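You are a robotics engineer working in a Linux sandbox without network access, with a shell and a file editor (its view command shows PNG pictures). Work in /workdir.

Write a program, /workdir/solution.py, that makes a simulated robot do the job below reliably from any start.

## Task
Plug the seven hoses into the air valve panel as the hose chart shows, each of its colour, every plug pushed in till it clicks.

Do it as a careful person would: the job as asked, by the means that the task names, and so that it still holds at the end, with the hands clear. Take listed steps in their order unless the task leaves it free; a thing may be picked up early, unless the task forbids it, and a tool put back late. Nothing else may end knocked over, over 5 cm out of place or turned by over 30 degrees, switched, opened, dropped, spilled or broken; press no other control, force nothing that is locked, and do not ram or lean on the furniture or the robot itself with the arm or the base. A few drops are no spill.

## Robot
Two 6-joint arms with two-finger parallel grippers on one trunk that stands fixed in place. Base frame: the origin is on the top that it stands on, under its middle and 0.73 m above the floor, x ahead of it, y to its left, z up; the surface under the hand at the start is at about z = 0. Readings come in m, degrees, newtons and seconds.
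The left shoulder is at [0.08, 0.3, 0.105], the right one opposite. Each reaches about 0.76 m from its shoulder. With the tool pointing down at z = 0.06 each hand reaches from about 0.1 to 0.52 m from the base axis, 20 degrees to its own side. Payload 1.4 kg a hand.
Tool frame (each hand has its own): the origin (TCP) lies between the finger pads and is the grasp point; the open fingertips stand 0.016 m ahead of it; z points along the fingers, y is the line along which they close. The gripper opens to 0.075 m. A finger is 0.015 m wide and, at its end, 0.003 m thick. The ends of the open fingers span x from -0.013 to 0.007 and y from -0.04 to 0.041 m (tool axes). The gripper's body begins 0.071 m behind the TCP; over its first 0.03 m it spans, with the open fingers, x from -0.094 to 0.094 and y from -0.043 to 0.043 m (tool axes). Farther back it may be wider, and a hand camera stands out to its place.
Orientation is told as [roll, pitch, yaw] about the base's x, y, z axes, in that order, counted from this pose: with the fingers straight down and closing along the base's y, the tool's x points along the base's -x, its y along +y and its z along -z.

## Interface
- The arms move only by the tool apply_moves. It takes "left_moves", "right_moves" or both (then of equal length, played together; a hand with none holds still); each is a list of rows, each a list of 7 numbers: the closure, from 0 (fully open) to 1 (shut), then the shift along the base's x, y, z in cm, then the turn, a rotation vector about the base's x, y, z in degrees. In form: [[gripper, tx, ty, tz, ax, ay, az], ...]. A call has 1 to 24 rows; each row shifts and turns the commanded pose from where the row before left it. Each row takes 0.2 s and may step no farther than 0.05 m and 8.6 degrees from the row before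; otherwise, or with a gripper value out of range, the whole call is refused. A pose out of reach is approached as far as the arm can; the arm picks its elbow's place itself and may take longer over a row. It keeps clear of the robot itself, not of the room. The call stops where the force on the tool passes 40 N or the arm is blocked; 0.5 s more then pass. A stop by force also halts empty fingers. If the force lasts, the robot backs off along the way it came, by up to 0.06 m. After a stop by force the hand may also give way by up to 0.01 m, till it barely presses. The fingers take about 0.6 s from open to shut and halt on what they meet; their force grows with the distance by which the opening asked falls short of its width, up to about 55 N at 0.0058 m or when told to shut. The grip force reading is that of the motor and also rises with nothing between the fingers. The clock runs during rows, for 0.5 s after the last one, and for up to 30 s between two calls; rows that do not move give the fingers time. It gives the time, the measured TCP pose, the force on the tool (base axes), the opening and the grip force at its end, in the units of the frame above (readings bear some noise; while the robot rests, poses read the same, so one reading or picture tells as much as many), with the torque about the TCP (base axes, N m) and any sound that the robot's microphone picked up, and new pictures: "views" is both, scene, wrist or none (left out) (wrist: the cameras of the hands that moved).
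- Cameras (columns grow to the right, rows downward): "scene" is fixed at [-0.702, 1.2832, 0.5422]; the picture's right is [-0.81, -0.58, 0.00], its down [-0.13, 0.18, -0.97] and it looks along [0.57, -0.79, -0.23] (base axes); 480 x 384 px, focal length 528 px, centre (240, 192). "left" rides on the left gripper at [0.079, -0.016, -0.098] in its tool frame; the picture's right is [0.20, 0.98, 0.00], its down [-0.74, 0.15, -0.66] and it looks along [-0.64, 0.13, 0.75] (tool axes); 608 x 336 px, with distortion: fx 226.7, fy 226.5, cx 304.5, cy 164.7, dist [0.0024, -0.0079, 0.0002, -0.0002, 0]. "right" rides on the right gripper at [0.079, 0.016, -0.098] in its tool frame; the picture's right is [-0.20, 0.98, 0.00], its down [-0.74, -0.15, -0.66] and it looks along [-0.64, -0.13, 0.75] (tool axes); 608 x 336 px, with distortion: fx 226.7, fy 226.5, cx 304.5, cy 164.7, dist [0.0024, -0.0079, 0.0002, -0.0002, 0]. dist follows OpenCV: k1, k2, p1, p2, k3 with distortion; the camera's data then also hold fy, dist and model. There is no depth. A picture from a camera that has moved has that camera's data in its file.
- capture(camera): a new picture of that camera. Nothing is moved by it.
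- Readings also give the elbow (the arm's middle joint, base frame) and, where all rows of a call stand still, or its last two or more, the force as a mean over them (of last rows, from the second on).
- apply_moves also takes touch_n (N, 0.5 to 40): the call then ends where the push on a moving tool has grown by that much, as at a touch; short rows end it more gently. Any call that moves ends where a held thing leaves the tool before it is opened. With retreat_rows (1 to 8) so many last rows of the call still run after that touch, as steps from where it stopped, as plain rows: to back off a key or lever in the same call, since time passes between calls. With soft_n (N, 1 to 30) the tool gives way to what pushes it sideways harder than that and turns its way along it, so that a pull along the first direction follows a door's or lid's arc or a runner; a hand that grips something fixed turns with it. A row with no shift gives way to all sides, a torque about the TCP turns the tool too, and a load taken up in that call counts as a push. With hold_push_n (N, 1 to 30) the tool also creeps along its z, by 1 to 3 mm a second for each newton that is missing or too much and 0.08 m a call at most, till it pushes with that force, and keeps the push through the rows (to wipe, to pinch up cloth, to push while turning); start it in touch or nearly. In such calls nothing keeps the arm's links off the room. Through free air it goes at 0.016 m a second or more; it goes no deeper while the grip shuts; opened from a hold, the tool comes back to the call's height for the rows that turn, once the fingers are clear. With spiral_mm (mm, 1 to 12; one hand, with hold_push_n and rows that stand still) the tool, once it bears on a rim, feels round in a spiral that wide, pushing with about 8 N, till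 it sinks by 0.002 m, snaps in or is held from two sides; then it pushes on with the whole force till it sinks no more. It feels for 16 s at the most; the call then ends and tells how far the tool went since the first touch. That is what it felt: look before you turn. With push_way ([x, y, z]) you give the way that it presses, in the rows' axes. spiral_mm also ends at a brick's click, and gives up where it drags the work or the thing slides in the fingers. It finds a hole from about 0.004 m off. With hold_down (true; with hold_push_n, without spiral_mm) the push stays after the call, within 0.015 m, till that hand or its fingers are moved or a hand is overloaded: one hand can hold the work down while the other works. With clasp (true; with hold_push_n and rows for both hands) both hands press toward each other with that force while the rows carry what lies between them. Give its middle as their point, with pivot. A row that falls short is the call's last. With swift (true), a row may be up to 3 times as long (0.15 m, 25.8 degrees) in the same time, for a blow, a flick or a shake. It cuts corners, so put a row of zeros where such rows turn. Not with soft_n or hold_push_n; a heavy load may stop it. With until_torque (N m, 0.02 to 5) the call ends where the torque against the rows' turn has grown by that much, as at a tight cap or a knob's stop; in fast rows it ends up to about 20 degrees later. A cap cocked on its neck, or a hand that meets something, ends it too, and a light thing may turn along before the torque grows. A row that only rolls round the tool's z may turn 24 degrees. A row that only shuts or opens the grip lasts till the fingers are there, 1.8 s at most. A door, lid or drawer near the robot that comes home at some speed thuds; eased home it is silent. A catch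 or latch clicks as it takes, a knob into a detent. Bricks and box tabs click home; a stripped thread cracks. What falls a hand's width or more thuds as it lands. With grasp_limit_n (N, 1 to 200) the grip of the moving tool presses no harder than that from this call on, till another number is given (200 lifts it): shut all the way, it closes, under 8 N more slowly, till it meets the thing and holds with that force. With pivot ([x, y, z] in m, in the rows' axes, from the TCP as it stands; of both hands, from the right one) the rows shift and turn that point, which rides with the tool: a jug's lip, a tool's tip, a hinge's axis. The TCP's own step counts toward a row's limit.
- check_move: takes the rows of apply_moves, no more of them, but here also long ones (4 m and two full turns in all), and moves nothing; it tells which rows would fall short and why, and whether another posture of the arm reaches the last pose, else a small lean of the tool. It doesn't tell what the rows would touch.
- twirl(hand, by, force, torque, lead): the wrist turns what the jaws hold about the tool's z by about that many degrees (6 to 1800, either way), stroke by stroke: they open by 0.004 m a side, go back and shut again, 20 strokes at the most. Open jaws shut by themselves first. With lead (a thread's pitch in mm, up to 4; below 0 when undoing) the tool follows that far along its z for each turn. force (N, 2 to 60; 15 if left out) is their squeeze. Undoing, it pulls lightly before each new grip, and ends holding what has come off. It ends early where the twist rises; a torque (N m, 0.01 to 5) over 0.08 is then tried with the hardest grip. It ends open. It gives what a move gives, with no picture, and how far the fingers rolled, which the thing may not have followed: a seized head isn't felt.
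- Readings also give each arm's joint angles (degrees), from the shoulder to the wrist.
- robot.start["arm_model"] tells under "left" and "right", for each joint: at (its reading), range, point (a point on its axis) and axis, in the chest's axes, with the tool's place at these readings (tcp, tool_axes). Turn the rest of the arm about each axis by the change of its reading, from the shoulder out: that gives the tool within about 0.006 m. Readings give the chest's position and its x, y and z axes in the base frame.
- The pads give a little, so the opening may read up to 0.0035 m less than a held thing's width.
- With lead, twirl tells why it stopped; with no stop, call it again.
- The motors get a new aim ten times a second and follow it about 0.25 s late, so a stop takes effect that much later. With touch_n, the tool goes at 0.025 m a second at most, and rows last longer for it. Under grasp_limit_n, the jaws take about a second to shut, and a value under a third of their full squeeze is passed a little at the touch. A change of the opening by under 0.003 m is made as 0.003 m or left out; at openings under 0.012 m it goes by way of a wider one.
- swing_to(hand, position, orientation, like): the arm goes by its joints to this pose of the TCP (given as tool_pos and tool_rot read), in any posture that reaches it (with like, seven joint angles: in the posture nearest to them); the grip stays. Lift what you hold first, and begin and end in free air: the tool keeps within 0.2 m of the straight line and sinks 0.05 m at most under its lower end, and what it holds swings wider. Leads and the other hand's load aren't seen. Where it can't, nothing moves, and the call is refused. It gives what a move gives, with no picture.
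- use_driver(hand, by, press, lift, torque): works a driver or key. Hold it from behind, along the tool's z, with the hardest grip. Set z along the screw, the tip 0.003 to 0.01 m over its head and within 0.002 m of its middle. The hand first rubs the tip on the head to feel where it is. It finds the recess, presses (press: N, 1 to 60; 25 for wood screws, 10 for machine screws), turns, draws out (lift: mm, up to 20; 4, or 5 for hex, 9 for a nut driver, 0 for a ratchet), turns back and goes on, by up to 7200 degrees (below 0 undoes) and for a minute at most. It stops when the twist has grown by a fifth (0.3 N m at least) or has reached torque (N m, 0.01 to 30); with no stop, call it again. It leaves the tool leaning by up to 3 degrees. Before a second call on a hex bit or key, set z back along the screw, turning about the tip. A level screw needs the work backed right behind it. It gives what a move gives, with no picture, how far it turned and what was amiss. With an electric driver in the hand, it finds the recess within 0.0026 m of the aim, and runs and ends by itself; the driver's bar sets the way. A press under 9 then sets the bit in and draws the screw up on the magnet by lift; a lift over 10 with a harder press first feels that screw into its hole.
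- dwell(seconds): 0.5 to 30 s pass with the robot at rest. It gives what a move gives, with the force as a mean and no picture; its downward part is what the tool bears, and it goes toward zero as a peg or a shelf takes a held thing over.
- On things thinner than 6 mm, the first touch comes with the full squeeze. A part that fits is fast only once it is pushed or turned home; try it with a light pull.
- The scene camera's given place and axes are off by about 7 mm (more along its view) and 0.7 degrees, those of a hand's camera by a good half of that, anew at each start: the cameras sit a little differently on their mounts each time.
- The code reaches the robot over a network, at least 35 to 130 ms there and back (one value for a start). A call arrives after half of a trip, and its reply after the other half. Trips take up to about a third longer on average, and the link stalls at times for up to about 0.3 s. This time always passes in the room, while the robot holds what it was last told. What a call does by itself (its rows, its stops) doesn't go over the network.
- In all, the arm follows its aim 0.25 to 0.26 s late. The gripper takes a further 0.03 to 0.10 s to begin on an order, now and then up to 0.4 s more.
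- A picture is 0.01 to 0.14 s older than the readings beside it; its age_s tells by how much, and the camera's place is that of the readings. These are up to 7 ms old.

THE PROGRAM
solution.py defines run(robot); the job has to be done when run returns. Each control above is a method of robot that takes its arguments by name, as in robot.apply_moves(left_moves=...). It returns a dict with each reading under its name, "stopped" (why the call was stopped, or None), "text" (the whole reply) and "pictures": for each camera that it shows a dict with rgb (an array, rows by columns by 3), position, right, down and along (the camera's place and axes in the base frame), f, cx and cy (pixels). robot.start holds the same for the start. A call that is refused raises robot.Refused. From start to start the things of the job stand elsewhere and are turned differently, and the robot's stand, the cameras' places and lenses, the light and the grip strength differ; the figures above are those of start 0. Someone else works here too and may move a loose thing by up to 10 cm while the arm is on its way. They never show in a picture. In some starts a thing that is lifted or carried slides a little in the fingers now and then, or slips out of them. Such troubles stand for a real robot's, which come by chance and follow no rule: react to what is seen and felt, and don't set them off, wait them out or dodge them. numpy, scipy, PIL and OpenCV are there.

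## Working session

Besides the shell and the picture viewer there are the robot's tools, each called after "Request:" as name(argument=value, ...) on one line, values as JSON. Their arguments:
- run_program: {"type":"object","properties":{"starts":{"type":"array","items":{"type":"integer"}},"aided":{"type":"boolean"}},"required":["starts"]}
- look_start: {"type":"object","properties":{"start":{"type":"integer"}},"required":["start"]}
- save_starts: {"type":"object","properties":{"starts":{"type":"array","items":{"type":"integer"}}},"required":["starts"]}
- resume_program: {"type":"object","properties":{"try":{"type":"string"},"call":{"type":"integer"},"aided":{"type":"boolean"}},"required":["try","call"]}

Start 0 reads:
time_s: 0.0
left_tool_pos: [0.397, 0.2938, 0.1175]
left_tool_rot: [-0.8, 0.4, 0.2]
left_contact_force: [-0.3, 0.4, 0.0]
left_moment: [-0.05, 0.01, -0.01]
left_grip_width: 0.075
left_grasp_force: 0.1
left_joint angles: [0.5, 24.8, 0.0, 76.0, 79.6, 89.2, 0.8]
left_elbow: [0.1911, 0.299, 0.345]
right_tool_pos: [0.3983, -0.2947, 0.1256]
right_tool_rot: [0.6, 0.5, -0.3]
right_contact_force: [-0.4, 0.3, 0.6]
right_moment: [-0.01, -0.04, 0.01]
right_grip_width: 0.075
right_grasp_force: 0.1
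right_joint angles: [0.5, 25.3, 0.0, 73.5, 81.6, 89.4, 0.9]
right_elbow: [0.193, -0.299, 0.3441]
chest position: [-0.0, -0.0002, 0.105]
chest axes: [[1.0, 0.0, 0.0], [0.0, 1.0, 0.0], [0.0, 0.0, 1.0]]
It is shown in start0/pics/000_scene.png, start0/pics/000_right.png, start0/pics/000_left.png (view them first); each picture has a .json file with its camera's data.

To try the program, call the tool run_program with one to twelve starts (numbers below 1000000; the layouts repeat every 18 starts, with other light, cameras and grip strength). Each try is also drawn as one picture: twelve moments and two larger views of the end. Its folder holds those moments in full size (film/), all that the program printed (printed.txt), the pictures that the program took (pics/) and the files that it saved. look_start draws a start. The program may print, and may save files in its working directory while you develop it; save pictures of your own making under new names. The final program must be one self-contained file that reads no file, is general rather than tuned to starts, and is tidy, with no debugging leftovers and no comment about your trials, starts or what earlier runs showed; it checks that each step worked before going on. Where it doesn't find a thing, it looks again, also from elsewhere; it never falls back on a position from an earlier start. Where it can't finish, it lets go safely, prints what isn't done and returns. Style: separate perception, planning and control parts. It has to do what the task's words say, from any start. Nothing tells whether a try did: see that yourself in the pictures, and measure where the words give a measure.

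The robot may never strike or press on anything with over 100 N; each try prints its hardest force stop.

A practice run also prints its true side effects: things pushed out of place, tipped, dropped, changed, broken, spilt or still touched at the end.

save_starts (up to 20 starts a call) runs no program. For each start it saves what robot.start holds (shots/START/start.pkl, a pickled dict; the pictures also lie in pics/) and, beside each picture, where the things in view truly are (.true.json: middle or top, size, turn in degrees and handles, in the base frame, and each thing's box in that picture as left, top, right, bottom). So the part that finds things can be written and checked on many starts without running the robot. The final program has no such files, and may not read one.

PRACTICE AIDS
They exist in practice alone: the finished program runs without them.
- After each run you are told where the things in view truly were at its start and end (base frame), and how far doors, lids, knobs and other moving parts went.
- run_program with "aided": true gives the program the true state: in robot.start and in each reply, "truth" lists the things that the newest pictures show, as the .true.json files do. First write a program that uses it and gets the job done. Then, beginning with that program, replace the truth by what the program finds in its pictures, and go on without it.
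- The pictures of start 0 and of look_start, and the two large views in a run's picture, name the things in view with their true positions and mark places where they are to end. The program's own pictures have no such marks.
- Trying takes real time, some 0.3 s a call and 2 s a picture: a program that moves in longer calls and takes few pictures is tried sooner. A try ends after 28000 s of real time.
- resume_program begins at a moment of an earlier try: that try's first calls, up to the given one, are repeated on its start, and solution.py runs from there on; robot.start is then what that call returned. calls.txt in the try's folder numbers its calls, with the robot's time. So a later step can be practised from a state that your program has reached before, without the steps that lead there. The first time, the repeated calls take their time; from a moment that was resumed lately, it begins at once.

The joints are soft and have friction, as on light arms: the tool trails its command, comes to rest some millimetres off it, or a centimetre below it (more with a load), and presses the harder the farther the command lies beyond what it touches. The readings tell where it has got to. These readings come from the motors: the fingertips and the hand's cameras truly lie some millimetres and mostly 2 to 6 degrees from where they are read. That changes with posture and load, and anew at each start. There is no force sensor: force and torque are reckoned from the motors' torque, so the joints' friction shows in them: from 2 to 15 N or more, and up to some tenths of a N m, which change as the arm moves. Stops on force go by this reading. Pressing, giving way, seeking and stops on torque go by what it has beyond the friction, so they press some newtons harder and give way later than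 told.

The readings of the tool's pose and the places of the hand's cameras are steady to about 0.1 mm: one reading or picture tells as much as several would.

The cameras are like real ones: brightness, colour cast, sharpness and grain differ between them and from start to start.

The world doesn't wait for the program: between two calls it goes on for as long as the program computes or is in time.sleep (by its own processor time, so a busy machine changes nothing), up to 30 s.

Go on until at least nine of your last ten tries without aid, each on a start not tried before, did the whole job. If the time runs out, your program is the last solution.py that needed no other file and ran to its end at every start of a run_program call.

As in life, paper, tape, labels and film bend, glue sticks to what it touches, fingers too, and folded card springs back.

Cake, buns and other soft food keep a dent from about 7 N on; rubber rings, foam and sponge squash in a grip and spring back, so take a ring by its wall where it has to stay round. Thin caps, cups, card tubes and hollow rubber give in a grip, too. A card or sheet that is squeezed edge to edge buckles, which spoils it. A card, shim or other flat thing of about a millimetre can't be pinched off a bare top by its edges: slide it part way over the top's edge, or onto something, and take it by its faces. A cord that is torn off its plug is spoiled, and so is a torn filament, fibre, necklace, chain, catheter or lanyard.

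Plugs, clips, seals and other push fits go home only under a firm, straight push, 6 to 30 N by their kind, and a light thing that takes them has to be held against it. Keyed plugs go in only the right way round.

```bash
cd /workdir; ls -laR . | head -50; cat start0/pics/*.json; nproc; free -g; python3 -c "import numpy, scipy, cv2, PIL, sys; print(sys.version, numpy.__version__, scipy.__version__, cv2.__version__, PIL.__version__)"
```

```text
.:
total 16
drwxr-xr-x  4 agent agent 4096 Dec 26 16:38 .
drwxr-xr-x 22 root  root  4096 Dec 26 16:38 ..
drwxr-xr-x  2 agent agent 4096 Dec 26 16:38 pics
drwxr-xr-x  3 agent agent 4096 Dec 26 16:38 start0

./pics:
total 8
drwxr-xr-x 2 agent agent 4096 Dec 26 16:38 .
drwxr-xr-x 4 agent agent 4096 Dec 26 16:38 ..

./start0:
total 12
drwxr-xr-x 3 agent agent 4096 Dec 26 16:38 .
drwxr-xr-x 4 agent agent 4096 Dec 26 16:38 ..
drwxr-xr-x 2 agent agent 4096 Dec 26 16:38 pics

./start0/pics:
total 876
drwxr-xr-x 2 agent agent   4096 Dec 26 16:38 .
drwxr-xr-x 3 agent agent   4096 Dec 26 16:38 ..
-rw-r--r-- 1 agent agent    278 Jan  1  1970 000_left.json
-rw-r--r-- 1 agent agent 275160 Jan  1  1970 000_left.png
-rw-r--r-- 1 agent agent    277 Jan  1  1970 000_right.json
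-rw-r--r-- 1 agent agent 318833 Jan  1  1970 000_right.png
-rw-r--r-- 1 agent agent    198 Jan  1  1970 000_scene.json
-rw-r--r-- 1 agent agent 275186 Jan  1  1970 000_scene.png
{"position": [0.3198, 0.2794, 0.2161], "right": [-0.2078, 0.9781, -0.0132], "down": [0.7404, 0.1661, 0.6513], "along": [0.6393, 0.1256, -0.7587], "f": 226.7, "cx": 304.5, "cy": 164.7, "fy": 226.5, "dist": [0.0024, -0.0079, 0.0002, -0.0002, 0], "model": "radial", "age_s": 0.015}{"position": [0.321, -0.2791, 0.2241], "right": [0.2078, 0.9781, 0.0087], "down": [0.7412, -0.1633, 0.6511], "along": [0.6383, -0.1289, -0.7589], "f": 226.7, "cx": 304.5, "cy": 164.7, "fy": 226.5, "dist": [0.0024, -0.0079, 0.0002, -0.0002, 0], "model": "radial", "age_s": 0.03}{"position": [-0.702, 1.2832, 0.5422], "right": [-0.8124, -0.5831, 0.0], "down": [-0.1322, 0.1842, -0.974], "along": [0.5679, -0.7912, -0.2267], "f": 527.5, "cx": 240.0, "cy": 192.0, "age_s": 0.056}2
               total        used        free      shared  buff/cache   available
Mem:               3           0           3           0           0           3
Swap:              0           0           0
3.13.15 (main, Aug  5 2026, 12:25:43) [GCC 15.3.0] 2.3.5 1.16.1 4.12.0 12.3.0
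```

View /workdir/start0/pics/000_scene.png

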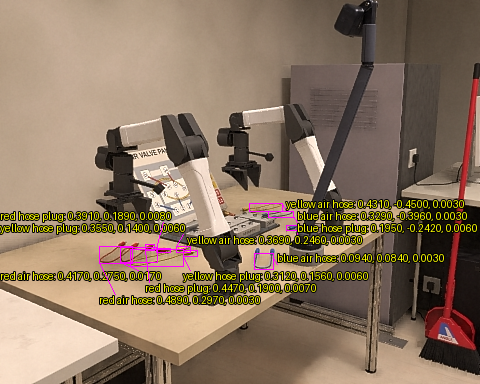

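View /workdir/start0/pics/000_left.png

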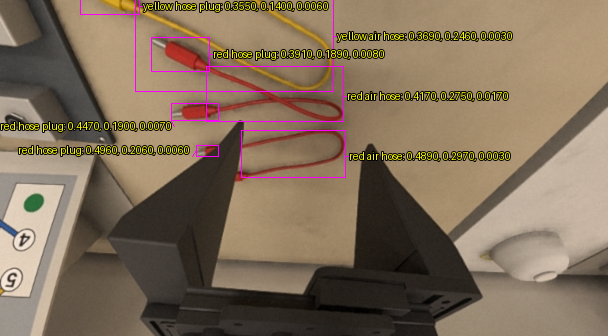

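View /workdir/start0/pics/000_right.png

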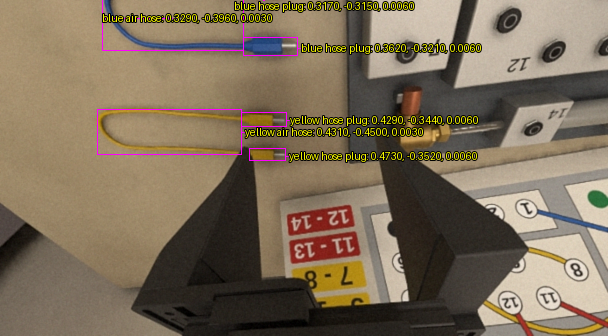

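Request:
save_starts(starts=[0,1,2,3,4,5,6,7,8,9,10,11,12,13,14,15,16,17])

```text
shots/0: start.pkl, pics/000_scene.true.json, pics/000_right.true.json, pics/000_left.true.json
shots/1: start.pkl, pics/000_scene.true.json, pics/000_right.true.json, pics/000_left.true.json
shots/2: start.pkl, pics/000_scene.true.json, pics/000_right.true.json, pics/000_left.true.json
shots/3: start.pkl, pics/000_scene.true.json, pics/000_right.true.json, pics/000_left.true.json
shots/4: start.pkl, pics/000_scene.true.json, pics/000_right.true.json, pics/000_left.true.json
shots/5: start.pkl, pics/000_scene.true.json, pics/000_right.true.json, pics/000_left.true.json
shots/6: start.pkl, pics/000_scene.true.json, pics/000_right.true.json, pics/000_left.true.json
shots/7: start.pkl, pics/000_scene.true.json, pics/000_right.true.json, pics/000_left.true.json
shots/8: start.pkl, pics/000_scene.true.json, pics/000_right.true.json, pics/000_left.true.json
shots/9: start.pkl, pics/000_scene.true.json, pics/000_right.true.json, pics/000_left.true.json
shots/10: start.pkl, pics/000_scene.true.json, pics/000_right.true.json, pics/000_left.true.json
shots/11: start.pkl, pics/000_scene.true.json, pics/000_right.true.json, pics/000_left.true.json
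shots/12: start.pkl, pics/000_scene.true.json, pics/000_right.true.json, pics/000_left.true.json
shots/13: start.pkl, pics/000_scene.true.json, pics/000_right.true.json, pics/000_left.true.json
shots/14: start.pkl, pics/000_scene.true.json, pics/000_right.true.json, pics/000_left.true.json
shots/15: start.pkl, pics/000_scene.true.json, pics/000_right.true.json, pics/000_left.true.json
shots/16: start.pkl, pics/000_scene.true.json, pics/000_right.true.json, pics/000_left.true.json
shots/17: start.pkl, pics/000_scene.true.json, pics/000_right.true.json, pics/000_left.true.json
```

Request:
look_start(start=1)

```text
time_s: 0.0
left_tool_pos: [0.3974, 0.2933, 0.1182]
left_tool_rot: [-0.8, 0.2, 0.1]
left_contact_force: [0.2, -0.3, 0.5]
left_moment: [-0.02, 0.0, -0.02]
left_grip_width: 0.075
left_grasp_force: 0.0
left_joint angles: [0.6, 24.7, 0.0, 76.0, 79.5, 89.2, 0.7]
left_elbow: [0.1901, 0.299, 0.3449]
right_tool_pos: [0.3976, -0.2947, 0.1258]
right_tool_rot: [0.5, 0.4, 0.1]
right_contact_force: [-0.4, 0.2, 0.5]
right_moment: [-0.01, 0.0, 0.04]
right_grip_width: 0.075
right_grasp_force: 0.0
right_joint angles: [0.6, 25.1, 0.0, 73.7, 81.6, 89.4, 0.5]
right_elbow: [0.192, -0.2989, 0.3438]
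chest position: [0.0, -0.0, 0.1049]
chest axes: [[1.0, 0.0, 0.0], [0.0, 1.0, 0.0], [0.0, 0.0, 1.0]]
pictures: runs/002_start1/pics/000_scene.png, runs/002_start1/pics/000_right.png, runs/002_start1/pics/000_left.png
```

```bash
cd /workdir; ls -R shots/0 runs; cat shots/0/pics/000_scene.true.json; echo; cat shots/0/pics/000_left.true.json; echo; cat shots/0/pics/000_right.true.json; python3 -c "
import pickle
s=pickle.load(open('shots/0/start.pkl','rb'))
for k,v in s.items():
    if k=='pictures':
        for c,p in v.items():
            print(c,{a:(b.shape if hasattr(b,'shape') else b) for a,b in p.items()})
    else: print(k,':',v)
"
```

```text
runs:
002_start1

runs/002_start1:
pics

runs/002_start1/pics:
000_left.json
000_left.png
000_right.json
000_right.png
000_scene.json
000_scene.png

shots/0:
pics
start.pkl

shots/0/pics:
000_left.json
000_left.png
000_left.true.json
000_right.json
000_right.png
000_right.true.json
000_scene.json
000_scene.png
000_scene.true.json
{"time_s": 0.0, "things": [{"name": "blue air hose", "centre": [0.094, 0.084, 0.003], "corners": [[0.104, 0.023, 0.006], [0.143, 0.045, 0.006], [0.089, 0.13, 0.002], [0.059, 0.112, 0.002]], "top_z": 0.007, "box": [254, 253, 273, 269]}, {"name": "blue hose plug", "centre": [0.195, -0.242, 0.006], "size": [0.013, 0.013, 0.046], "yaw": 134.0, "tilt": 90, "foot_top_z": [0.0, 0.013], "box": [286, 225, 297, 230]}, {"name": "blue air hose", "centre": [0.329, -0.396, 0.003], "corners": [[0.339, -0.439, 0.002], [0.359, -0.341, 0.006], [0.314, -0.335, 0.006], [0.306, -0.435, 0.002]], "top_z": 0.007, "box": [268, 211, 293, 217]}, {"name": "blue hose plug", "centre": [0.317, -0.315, 0.006], "size": [0.013, 0.013, 0.046], "yaw": 156.0, "tilt": 90, "foot_top_z": [0.0, 0.013]}, {"name": "blue hose plug", "centre":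 [0.362, -0.321, 0.006], "size": [0.013, 0.013, 0.046], "yaw": 143.0, "tilt": 90, "foot_top_z": [0.0, 0.013]}, {"name": "yellow air hose", "centre": [0.369, 0.246, 0.003], "corners": [[0.362, 0.16, 0.006], [0.406, 0.305, 0.002], [0.373, 0.314, 0.002], [0.319, 0.176, 0.006]], "top_z": 0.007, "box": [130, 249, 183, 266]}, {"name": "yellow hose plug", "centre": [0.312, 0.156, 0.006], "size": [0.013, 0.013, 0.046], "yaw": 0.0, "tilt": 90, "foot_top_z": [0.0, 0.013], "box": [183, 250, 197, 256]}, {"name": "yellow hose plug", "centre": [0.355, 0.14, 0.006], "size": [0.013, 0.013, 0.046], "yaw": 131.0, "tilt": 90, "foot_top_z": [0.0, 0.013], "box": [176, 246, 190, 252]}, {"name": "yellow air hose", "centre": [0.431, -0.45, 0.003], "corners": [[0.434, -0.52, 0.002], [0.469, -0.373, 0.006], [0.425, -0.364, 0.006], [0.404, -0.514, 0.002]], "top_z": 0.007, "box": [249, 203, 282, 211]}, {"name": "yellow hose plug", "centre": [0.429, -0.344, 0.006], "size": [0.013, 0.013, 0.046], "yaw": 141.0, "tilt": 90, "foot_top_z": [0.0, 0.013]}, {"name": "yellow hose plug", "centre": [0.473, -0.352, 0.006], "size": [0.013, 0.013, 0.046], "yaw": 143.0, "tilt": 90, "foot_top_z": [0.0, 0.013]}, {"name": "red air hose", "centre": [0.417, 0.275, 0.017], "corners": [[0.397, 0.208, 0.012], [0.442, 0.211, 0.007], [0.417, 0.333, 0.023], [0.417, 0.333, 0.027]], "top_z": 0.043, "box": [120, 247, 157, 262]}, {"name": "red hose plug", "centre": [0.391, 0.189, 0.008], "size": [0.013, 0.013, 0.046], "yaw": -17.0, "tilt": 80, "foot_top_z": [-0.002, 0.018], "box": [156, 248, 170, 252]}, {"name": "red hose plug", "centre": [0.447, 0.19, 0.007], "size": [0.013, 0.013, 0.046], "yaw": 15.0, "tilt": 90, "foot_top_z": [0.0, 0.013], "box": [145, 244, 154, 250]}, {"name": "red air hose", "centre": [0.489, 0.297, 0.003],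 "corners": [[0.489, 0.226, 0.006], [0.532, 0.24, 0.006], [0.486, 0.352, 0.002], [0.457, 0.343, 0.002]], "top_z": 0.007, "box": [99, 246, 132, 263]}, {"name": "red hose plug", "centre": [0.496, 0.206, 0.006], "size": [0.013, 0.013, 0.046], "yaw": 174.0, "tilt": 90, "foot_top_z": [0.0, 0.013]}]}
{"time_s": 0.0, "things": [{"name": "blue air hose", "centre": [0.094, 0.084, 0.003], "corners": [[0.104, 0.023, 0.006], [0.143, 0.045, 0.006], [0.089, 0.13, 0.002], [0.059, 0.112, 0.002]], "top_z": 0.007}, {"name": "blue hose plug", "centre": [0.195, -0.242, 0.006], "size": [0.013, 0.013, 0.046], "yaw": 134.0, "tilt": 90, "foot_top_z": [0.0, 0.013]}, {"name": "blue air hose", "centre": [0.329, -0.396, 0.003], "corners": [[0.339, -0.439, 0.002], [0.359, -0.341, 0.006], [0.314, -0.335, 0.006], [0.306, -0.435, 0.002]], "top_z": 0.007}, {"name": "blue hose plug", "centre": [0.317, -0.315, 0.006], "size": [0.013, 0.013, 0.046], "yaw": 156.0, "tilt": 90, "foot_top_z": [0.0, 0.013]}, {"name": "blue hose plug", "centre": [0.362, -0.321, 0.006], "size": [0.013, 0.013, 0.046], "yaw": 143.0, "tilt": 90, "foot_top_z": [0.0, 0.013]}, {"name": "yellow air hose", "centre": [0.369, 0.246, 0.003], "corners": [[0.362, 0.16, 0.006], [0.406, 0.305, 0.002], [0.373, 0.314, 0.002], [0.319, 0.176, 0.006]], "top_z": 0.007, "box": [135, -17, 333, 91]}, {"name": "yellow hose plug", "centre": [0.312, 0.156, 0.006], "size": [0.013, 0.013, 0.046], "yaw": 0.0, "tilt": 90, "foot_top_z": [0.0, 0.013]}, {"name": "yellow hose plug", "centre": [0.355, 0.14, 0.006], "size": [0.013, 0.013, 0.046], "yaw": 131.0, "tilt": 90, "foot_top_z": [0.0, 0.013], "box": [80, -16, 139, 14]}, {"name": "yellow air hose", "centre": [0.431, -0.45, 0.003], "corners": [[0.434, -0.52, 0.002], [0.469, -0.373, 0.006], [0.425, -0.364, 0.006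], [0.404, -0.514, 0.002]], "top_z": 0.007}, {"name": "yellow hose plug", "centre": [0.429, -0.344, 0.006], "size": [0.013, 0.013, 0.046], "yaw": 141.0, "tilt": 90, "foot_top_z": [0.0, 0.013]}, {"name": "yellow hose plug", "centre": [0.473, -0.352, 0.006], "size": [0.013, 0.013, 0.046], "yaw": 143.0, "tilt": 90, "foot_top_z": [0.0, 0.013]}, {"name": "red air hose", "centre": [0.417, 0.275, 0.017], "corners": [[0.397, 0.208, 0.012], [0.442, 0.211, 0.007], [0.417, 0.333, 0.023], [0.417, 0.333, 0.027]], "top_z": 0.043, "box": [206, 66, 343, 121]}, {"name": "red hose plug", "centre": [0.391, 0.189, 0.008], "size": [0.013, 0.013, 0.046], "yaw": -17.0, "tilt": 80, "foot_top_z": [-0.002, 0.018], "box": [151, 37, 209, 71]}, {"name": "red hose plug", "centre": [0.447, 0.19, 0.007], "size": [0.013, 0.013, 0.046], "yaw": 15.0, "tilt": 90, "foot_top_z": [0.0, 0.013], "box": [171, 103, 218, 120]}, {"name": "red air hose", "centre": [0.489, 0.297, 0.003], "corners": [[0.489, 0.226, 0.006], [0.532, 0.24, 0.006], [0.486, 0.352, 0.002], [0.457, 0.343, 0.002]], "top_z": 0.007, "box": [241, 130, 345, 177]}, {"name": "red hose plug", "centre": [0.496, 0.206, 0.006], "size": [0.013, 0.013, 0.046], "yaw": 174.0, "tilt": 90, "foot_top_z": [0.0, 0.013], "box": [196, 145, 218, 156]}]}
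{"time_s": 0.0, "things": [{"name": "blue air hose", "centre": [0.094, 0.084, 0.003], "corners": [[0.104, 0.023, 0.006], [0.143, 0.045, 0.006], [0.089, 0.13, 0.002], [0.059, 0.112, 0.002]], "top_z": 0.007}, {"name": "blue hose plug", "centre": [0.195, -0.242, 0.006], "size": [0.013, 0.013, 0.046], "yaw": 134.0, "tilt": 90, "foot_top_z": [0.0, 0.013]}, {"name": "blue air hose", "centre": [0.329, -0.396, 0.003], "corners": [[0.339, -0.439, 0.002], [0.359, -0.341, 0.006], [0.314, -0.335, 0.006], [0.306, -0.435, 0.002]], "top_z": 0.007, "box": [102, -17, 243, 50]}, {"name": "blue hose plug", "centre": [0.317, -0.315, 0.006], "size": [0.013, 0.013, 0.046], "yaw": 156.0, "tilt": 90, "foot_top_z": [0.0, 0.013], "box": [234, -17, 295, -10]}, {"name": "blue hose plug", "centre": [0.362, -0.321, 0.006], "size": [0.013, 0.013, 0.046], "yaw": 143.0, "tilt": 90, "foot_top_z": [0.0, 0.013], "box": [243, 37, 297, 55]}, {"name": "yellow air hose", "centre": [0.369, 0.246, 0.003], "corners": [[0.362, 0.16, 0.006], [0.406, 0.305, 0.002], [0.373, 0.314, 0.002], [0.319, 0.176, 0.006]], "top_z": 0.007}, {"name": "yellow hose plug", "centre": [0.312, 0.156, 0.006], "size": [0.013, 0.013, 0.046], "yaw": 0.0, "tilt": 90, "foot_top_z": [0.0, 0.013]}, {"name": "yellow hose plug", "centre": [0.355, 0.14, 0.006], "size": [0.013, 0.013, 0.046], "yaw": 131.0, "tilt": 90, "foot_top_z": [0.0, 0.013]}, {"name": "yellow air hose", "centre": [0.431, -0.45, 0.003], "corners": [[0.434, -0.52, 0.002], [0.469, -0.373, 0.006], [0.425, -0.364, 0.006], [0.404, -0.514, 0.002]], "top_z": 0.007, "box": [97, 109, 241, 154]}, {"name": "yellow hose plug", "centre": [0.429, -0.344, 0.006], "size": [0.013, 0.013, 0.046], "yaw": 141.0, "tilt": 90, "foot_top_z": [0.0, 0.013], "box": [241, 112, 286, 126]}, {"name": "yellow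 hose plug", "centre": [0.473, -0.352, 0.006], "size": [0.013, 0.013, 0.046], "yaw": 143.0, "tilt": 90, "foot_top_z": [0.0, 0.013], "box": [249, 148, 285, 160]}, {"name": "red air hose", "centre": [0.417, 0.275, 0.017], "corners": [[0.397, 0.208, 0.012], [0.442, 0.211, 0.007], [0.417, 0.333, 0.023], [0.417, 0.333, 0.027]], "top_z": 0.043}, {"name": "red hose plug", "centre": [0.391, 0.189, 0.008], "size": [0.013, 0.013, 0.046], "yaw": -17.0, "tilt": 80, "foot_top_z": [-0.002, 0.018]}, {"name": "red hose plug", "centre": [0.447, 0.19, 0.007], "size": [0.013, 0.013, 0.046], "yaw": 15.0, "tilt": 90, "foot_top_z": [0.0, 0.013]}, {"name": "red air hose", "centre": [0.489, 0.297, 0.003], "corners": [[0.489, 0.226, 0.006], [0.532, 0.24, 0.006], [0.486, 0.352, 0.002], [0.457, 0.343, 0.002]], "top_z": 0.007}, {"name": "red hose plug", "centre": [0.496, 0.206, 0.006], "size": [0.013, 0.013, 0.046], "yaw": 174.0, "tilt": 90, "foot_top_z": [0.0, 0.013]}]}stopped : None
text : time_s: 0.0
left_tool_pos: [0.397, 0.2938, 0.1175]
left_tool_rot: [-0.8, 0.4, 0.2]
left_contact_force: [-0.3, 0.4, 0.0]
left_moment: [-0.05, 0.01, -0.01]
left_grip_width: 0.075
left_grasp_force: 0.1
left_joint angles: [0.5, 24.8, 0.0, 76.0, 79.6, 89.2, 0.8]
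left_elbow: [0.1911, 0.299, 0.345]
right_tool_pos: [0.3983, -0.2947, 0.1256]
right_tool_rot: [0.6, 0.5, -0.3]
right_contact_force: [-0.4, 0.3, 0.6]
right_moment: [-0.01, -0.04, 0.01]
right_grip_width: 0.075
right_grasp_force: 0.1
right_joint angles: [0.5, 25.3, 0.0, 73.5, 81.6, 89.4, 0.9]
right_elbow: [0.193, -0.299, 0.3441]
chest position: [-0.0, -0.0002, 0.105]
chest axes: [[1.0, 0.0, 0.0], [0.0, 1.0, 0.0], [0.0, 0.0, 1.0]]
time_s : 0.0
left_tool_pos : [0.397, 0.2938, 0.1175]
left_tool_rot : [-0.8, 0.4, 0.2]
left_contact_force : [-0.3, 0.4, 0.0]
left_moment : [-0.05, 0.01, -0.01]
left_grip_width : 0.075
left_grasp_force : 0.1
left_joint angles : [0.5, 24.8, 0.0, 76.0, 79.6, 89.2, 0.8]
left_elbow : [0.1911, 0.299, 0.345]
right_tool_pos : [0.3983, -0.2947, 0.1256]
right_tool_rot : [0.6, 0.5, -0.3]
right_contact_force : [-0.4, 0.3, 0.6]
right_moment : [-0.01, -0.04, 0.01]
right_grip_width : 0.075
right_grasp_force : 0.1
right_joint angles : [0.5, 25.3, 0.0, 73.5, 81.6, 89.4, 0.9]
right_elbow : [0.193, -0.299, 0.3441]
chest position : [-0.0, -0.0002, 0.105]
chest axes : [[1.0, 0.0, 0.0], [0.0, 1.0, 0.0], [0.0, 0.0, 1.0]]
scene {'position': (3,), 'right': (3,), 'down': (3,), 'along': (3,), 'f': 527.5, 'cx': 240.0, 'cy': 192.0, 'age_s': 0.056, 'rgb': (384, 480, 3)}
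right {'position': (3,), 'right': (3,), 'down': (3,), 'along': (3,), 'f': 226.7, 'cx': 304.5, 'cy': 164.7, 'fy': 226.5, 'dist': (5,), 'model': 'radial', 'age_s': 0.03, 'rgb': (336, 608, 3)}
left {'position': (3,), 'right': (3,), 'down': (3,), 'along': (3,), 'f': 226.7, 'cx': 304.5, 'cy': 164.7, 'fy': 226.5, 'dist': (5,), 'model': 'radial', 'age_s': 0.015, 'rgb': (336, 608, 3)}
arm_model : {'left': {'at': [0.54, 24.78, 0.0, 76.04, 79.55, 89.17, 0.76], 'range': [[-148.0, 173.0], [-88.0, 118.0], [0.0, 0.0], [2.0, 175.0], [-88.0, 88.0], [2.0, 178.0], [-118.0, 118.0]], 'point': [[0.06, 0.3, -0.0409], [0.08, 0.2998, 0.0], [0.08, 0.2998, 0.0], [0.1906, 0.2987, 0.2397], [0.4425, 0.2964, 0.2527], [0.4815, 0.296, 0.1784], [0.4418, 0.2959, 0.1434]], 'axis': [[0.0, 0.0, -1.0], [0.0095, 1.0, 0.0], [0.0, 0.0, 0.0], [0.0095, 1.0, 0.0], [0.0095, 1.0, 0.0], [0.9999, -0.0095, -0.0064], [0.0066, 0.0144, 0.9999]], 'slides': [False, False, False, False, False, False, False], 'tcp': [0.397, 0.2938, 0.0127], 'tool_axes': [[-1.0, -0.0038, 0.0066], [-0.0039, 0.9999, -0.0144], [-0.0066, -0.0144, -0.9999]]}, 'right': {'at': [0.53, 25.33, 0.0, 73.5, 81.62, 89.43, 0.87], 'range': [[-148.0, 173.0], [-88.0, 118.0], [0.0, 0.0], [2.0, 175.0], [-88.0, 88.0], [2.0, 178.0], [-118.0, 118.0]], 'point': [[0.06, -0.3, -0.0409], [0.08, -0.2998, 0.0], [0.08, -0.2998, 0.0], [0.1929, -0.2987, 0.2387], [0.4442, -0.2964, 0.2604], [0.4831, -0.2961, 0.186], [0.4434, -0.2961, 0.1511]], 'axis': [[0.0, 0.0, 1.0], [-0.0092, 1.0, 0.0], [0.0, 0.0, 0.0], [-0.0092, 1.0, 0.0], [-0.0092, 1.0, 0.0], [-0.9999, -0.0092, 0.0079], [-0.008, 0.0098, -0.9999]], 'slides': [False, False, False, False, False, False, False], 'tcp': [0.3983, -0.2946, 0.0204], 'tool_axes': [[-1.0, 0.0059, 0.008], [0.006, 0.9999, 0.0098], [-0.008, 0.0098, -0.9999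]]}}
```

View /workdir/runs/002_start1/pics/000_scene.png

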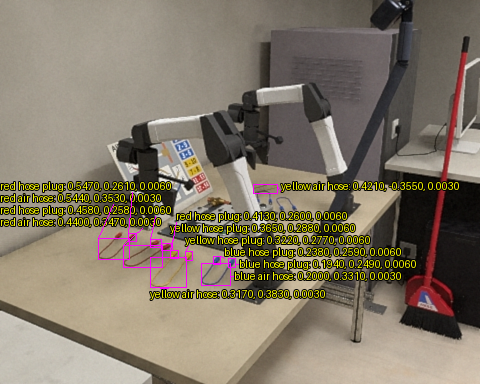

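```bash
cd /workdir; mkdir -p v; cat > v/mont.py <<'E'
import pickle,cv2,numpy as np,sys
def load(i): return pickle.load(open(f'/workdir/shots/{i}/start.pkl','rb'))
ims=[]
for i in range(6):
    s=load(i)
    p=s['pictures']
    a=np.hstack([p['left']['rgb'][::-1,::-1],p['right']['rgb'][::-1,::-1]])
    ims.append(a)
cv2.imwrite('v/a.png',np.vstack(ims[:4])[...,::-1])
ims=[cv2.resize(load(i)['pictures']['scene']['rgb'][80:330,40:380],None,fx=2,fy=2,interpolation=cv2.INTER_CUBIC) for i in range(6)]
cv2.imwrite('v/b.png',np.vstack([np.hstack(ims[k:k+2]) for k in (0,2,4)])[...,::-1])
E
python3 v/mont.py
```

```text
(no output)
```

View /workdir/v/a.png

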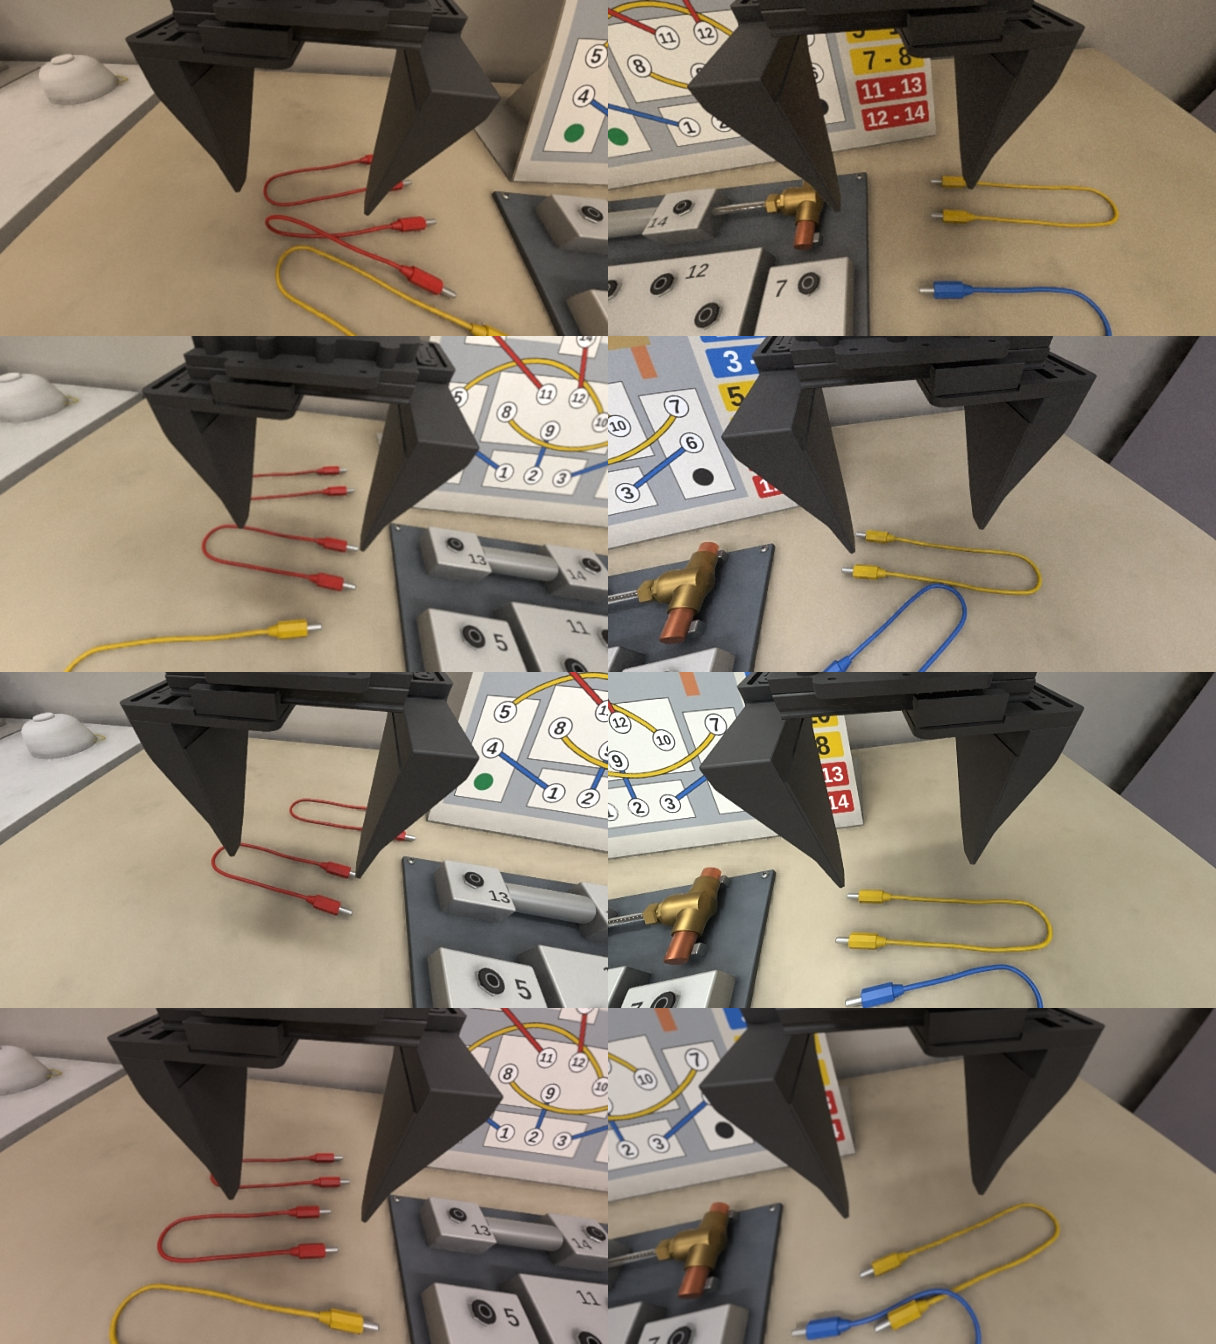

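View /workdir/v/b.png

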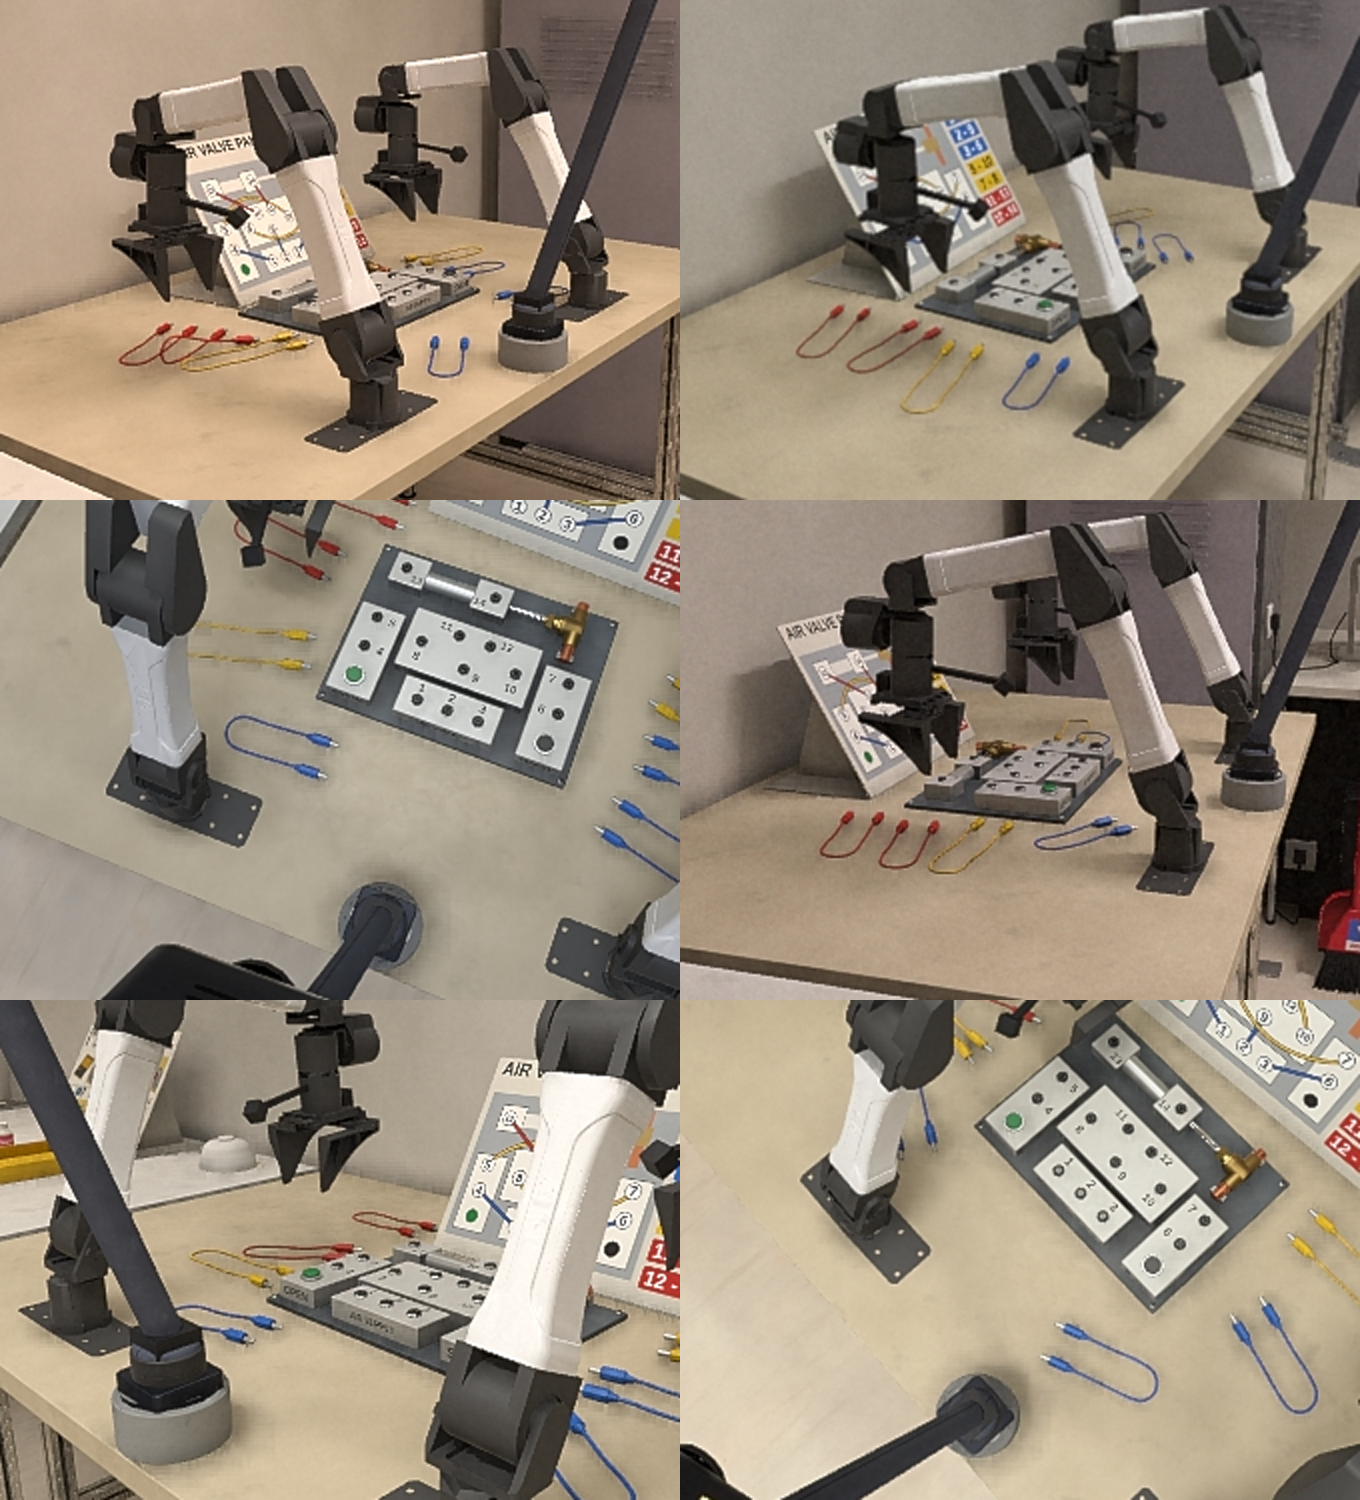

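```bash
cd /workdir; cat > v/mont2.py <<'E'
import pickle,cv2,numpy as np,sys,json
def load(i): return pickle.load(open(f'/workdir/shots/{i}/start.pkl','rb'))
ims=[load(i)['pictures']['scene']['rgb'] for i in range(6,18)]
print([i.shape for i in ims])
cv2.imwrite('v/b.png',np.vstack([np.hstack(ims[k:k+3]) for k in (0,3,6,9)])[...,::-1])
names=set()
for i in range(18):
    t=json.load(open(f'shots/{i}/pics/000_scene.true.json'))
    s=load(i)
    print(i,np.round(s['pictures']['scene']['position'],2),len(t['things']),[ (x['name'],x['centre'],x.get('yaw'),x.get('size')) for x in t['things'] if 'hose' not in x['name']])
E
python3 v/mont2.py
```

```text
[(384, 480, 3), (384, 480, 3), (384, 480, 3), (384, 480, 3), (384, 480, 3), (384, 480, 3), (384, 480, 3), (384, 480, 3), (384, 480, 3), (384, 480, 3), (384, 480, 3), (384, 480, 3)]
0 [-0.7   1.28  0.54] 16 []
1 [-0.49  1.39  0.69] 16 []
2 [-0.07 -0.05  1.01] 16 []
3 [-0.18  1.59  0.5 ] 16 []
4 [-0.36 -0.63  0.4 ] 16 []
5 [ 0.07 -0.1   1.12] 16 []
6 [-0.   -0.    1.09] 16 []
7 [ 0.05 -0.08  1.06] 16 []
8 [-0.04  0.82  0.48] 16 []
9 [-0.15  1.17  0.39] 16 []
10 [-0.03 -1.38  0.59] 16 []
11 [-1.08  1.5   0.92] 13 []
12 [0.1  0.94 0.37] 16 []
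13 [-0.34 -0.57  0.55] 16 []
14 [0.12 0.05 1.09] 16 []
15 [-0.34 -0.54  0.51] 16 []
16 [-0.34 -0.36  0.8 ] 16 []
17 [-0.15  1.22  0.6 ] 16 []
```

View /workdir/v/b.png

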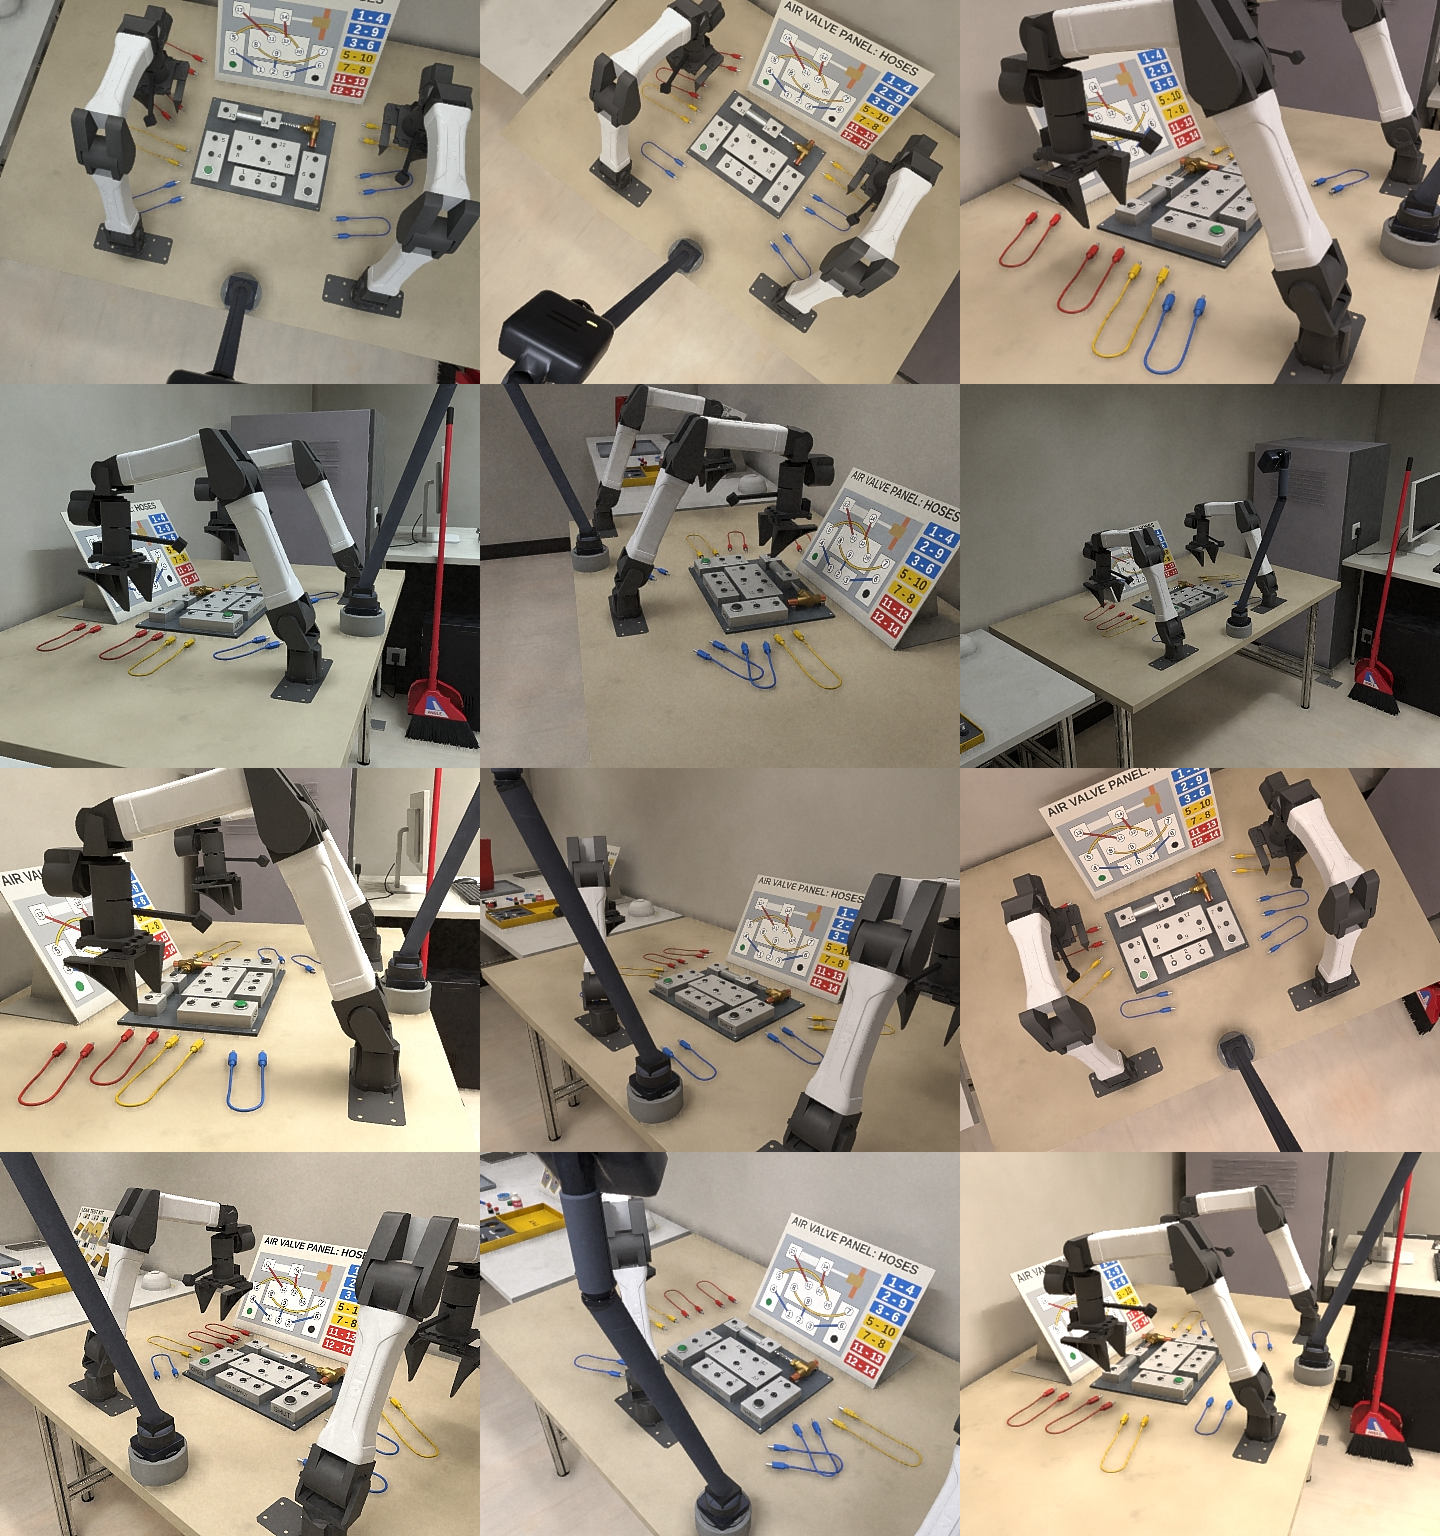

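```bash
cd /workdir; cat > v/lay.py <<'E'
import pickle,cv2,numpy as np,sys,json
tiles=[]
allnames=set()
for i in range(18):
    th={}
    for c in ('scene','left','right'):
        t=json.load(open(f'shots/{i}/pics/000_{c}.true.json'))
        for x in t['things']:
            th[(x['name'],tuple(x['centre']))]=x; allnames.add(x['name'])
    im=np.full((260,440,3),255,np.uint8)
    P=lambda p:(int(220-p[1]*360),int(250-p[0]*360))
    for y in (0.3,-0.3): cv2.circle(im,P((0.06,y)),12,(0,0,0),1)
    cv2.circle(im,P((0,0)),12,(0,0,0),1)
    for x in th.values():
        col={'b':(255,0,0),'y':(0,180,220),'r':(0,0,255)}.get(x['name'][0],(0,0,0))
        if 'corners' in x:
            cv2.polylines(im,[np.array([P(c) for c in x['corners']])],True,col,1)
        else: cv2.circle(im,P(x['centre']),3,col,-1)
    cv2.putText(im,str(i),(5,20),0,0.6,(0,0,0),1)
    cv2.rectangle(im,(0,0),(439,259),(0,0,0),1)
    tiles.append(im)
    print(i,[ (x['name'][0],x['tilt'],x['centre'][2]) for x in th.values() if 'plug' in x['name'] and (x['tilt']<88 or x['centre'][2]>0.007)], [ (x['name'][0],x['top_z']) for x in th.values() if 'air hose' in x['name'] and x['top_z']>0.008])
print(allnames)
cv2.imwrite('v/a.png',np.vstack([np.hstack(tiles[k:k+3]) for k in range(0,18,3)]))
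E
python3 v/lay.py
```

```text
0 [('r', 80, 0.008)] [('r', 0.043)]
1 [] []
2 [] []
3 [] [('b', 0.009)]
4 [] []
5 [('y', 87, 0.007)] [('y', 0.043)]
6 [] []
7 [] []
8 [] []
9 [] []
10 [] []
11 [] []
12 [] []
13 [] []
14 [] []
15 [] []
16 [('b', 87, 0.007)] [('b', 0.009)]
17 [] []
{'red air hose', 'blue hose plug', 'hose chart', 'red hose plug', 'yellow hose plug', 'yellow air hose', 'blue air hose'}
```

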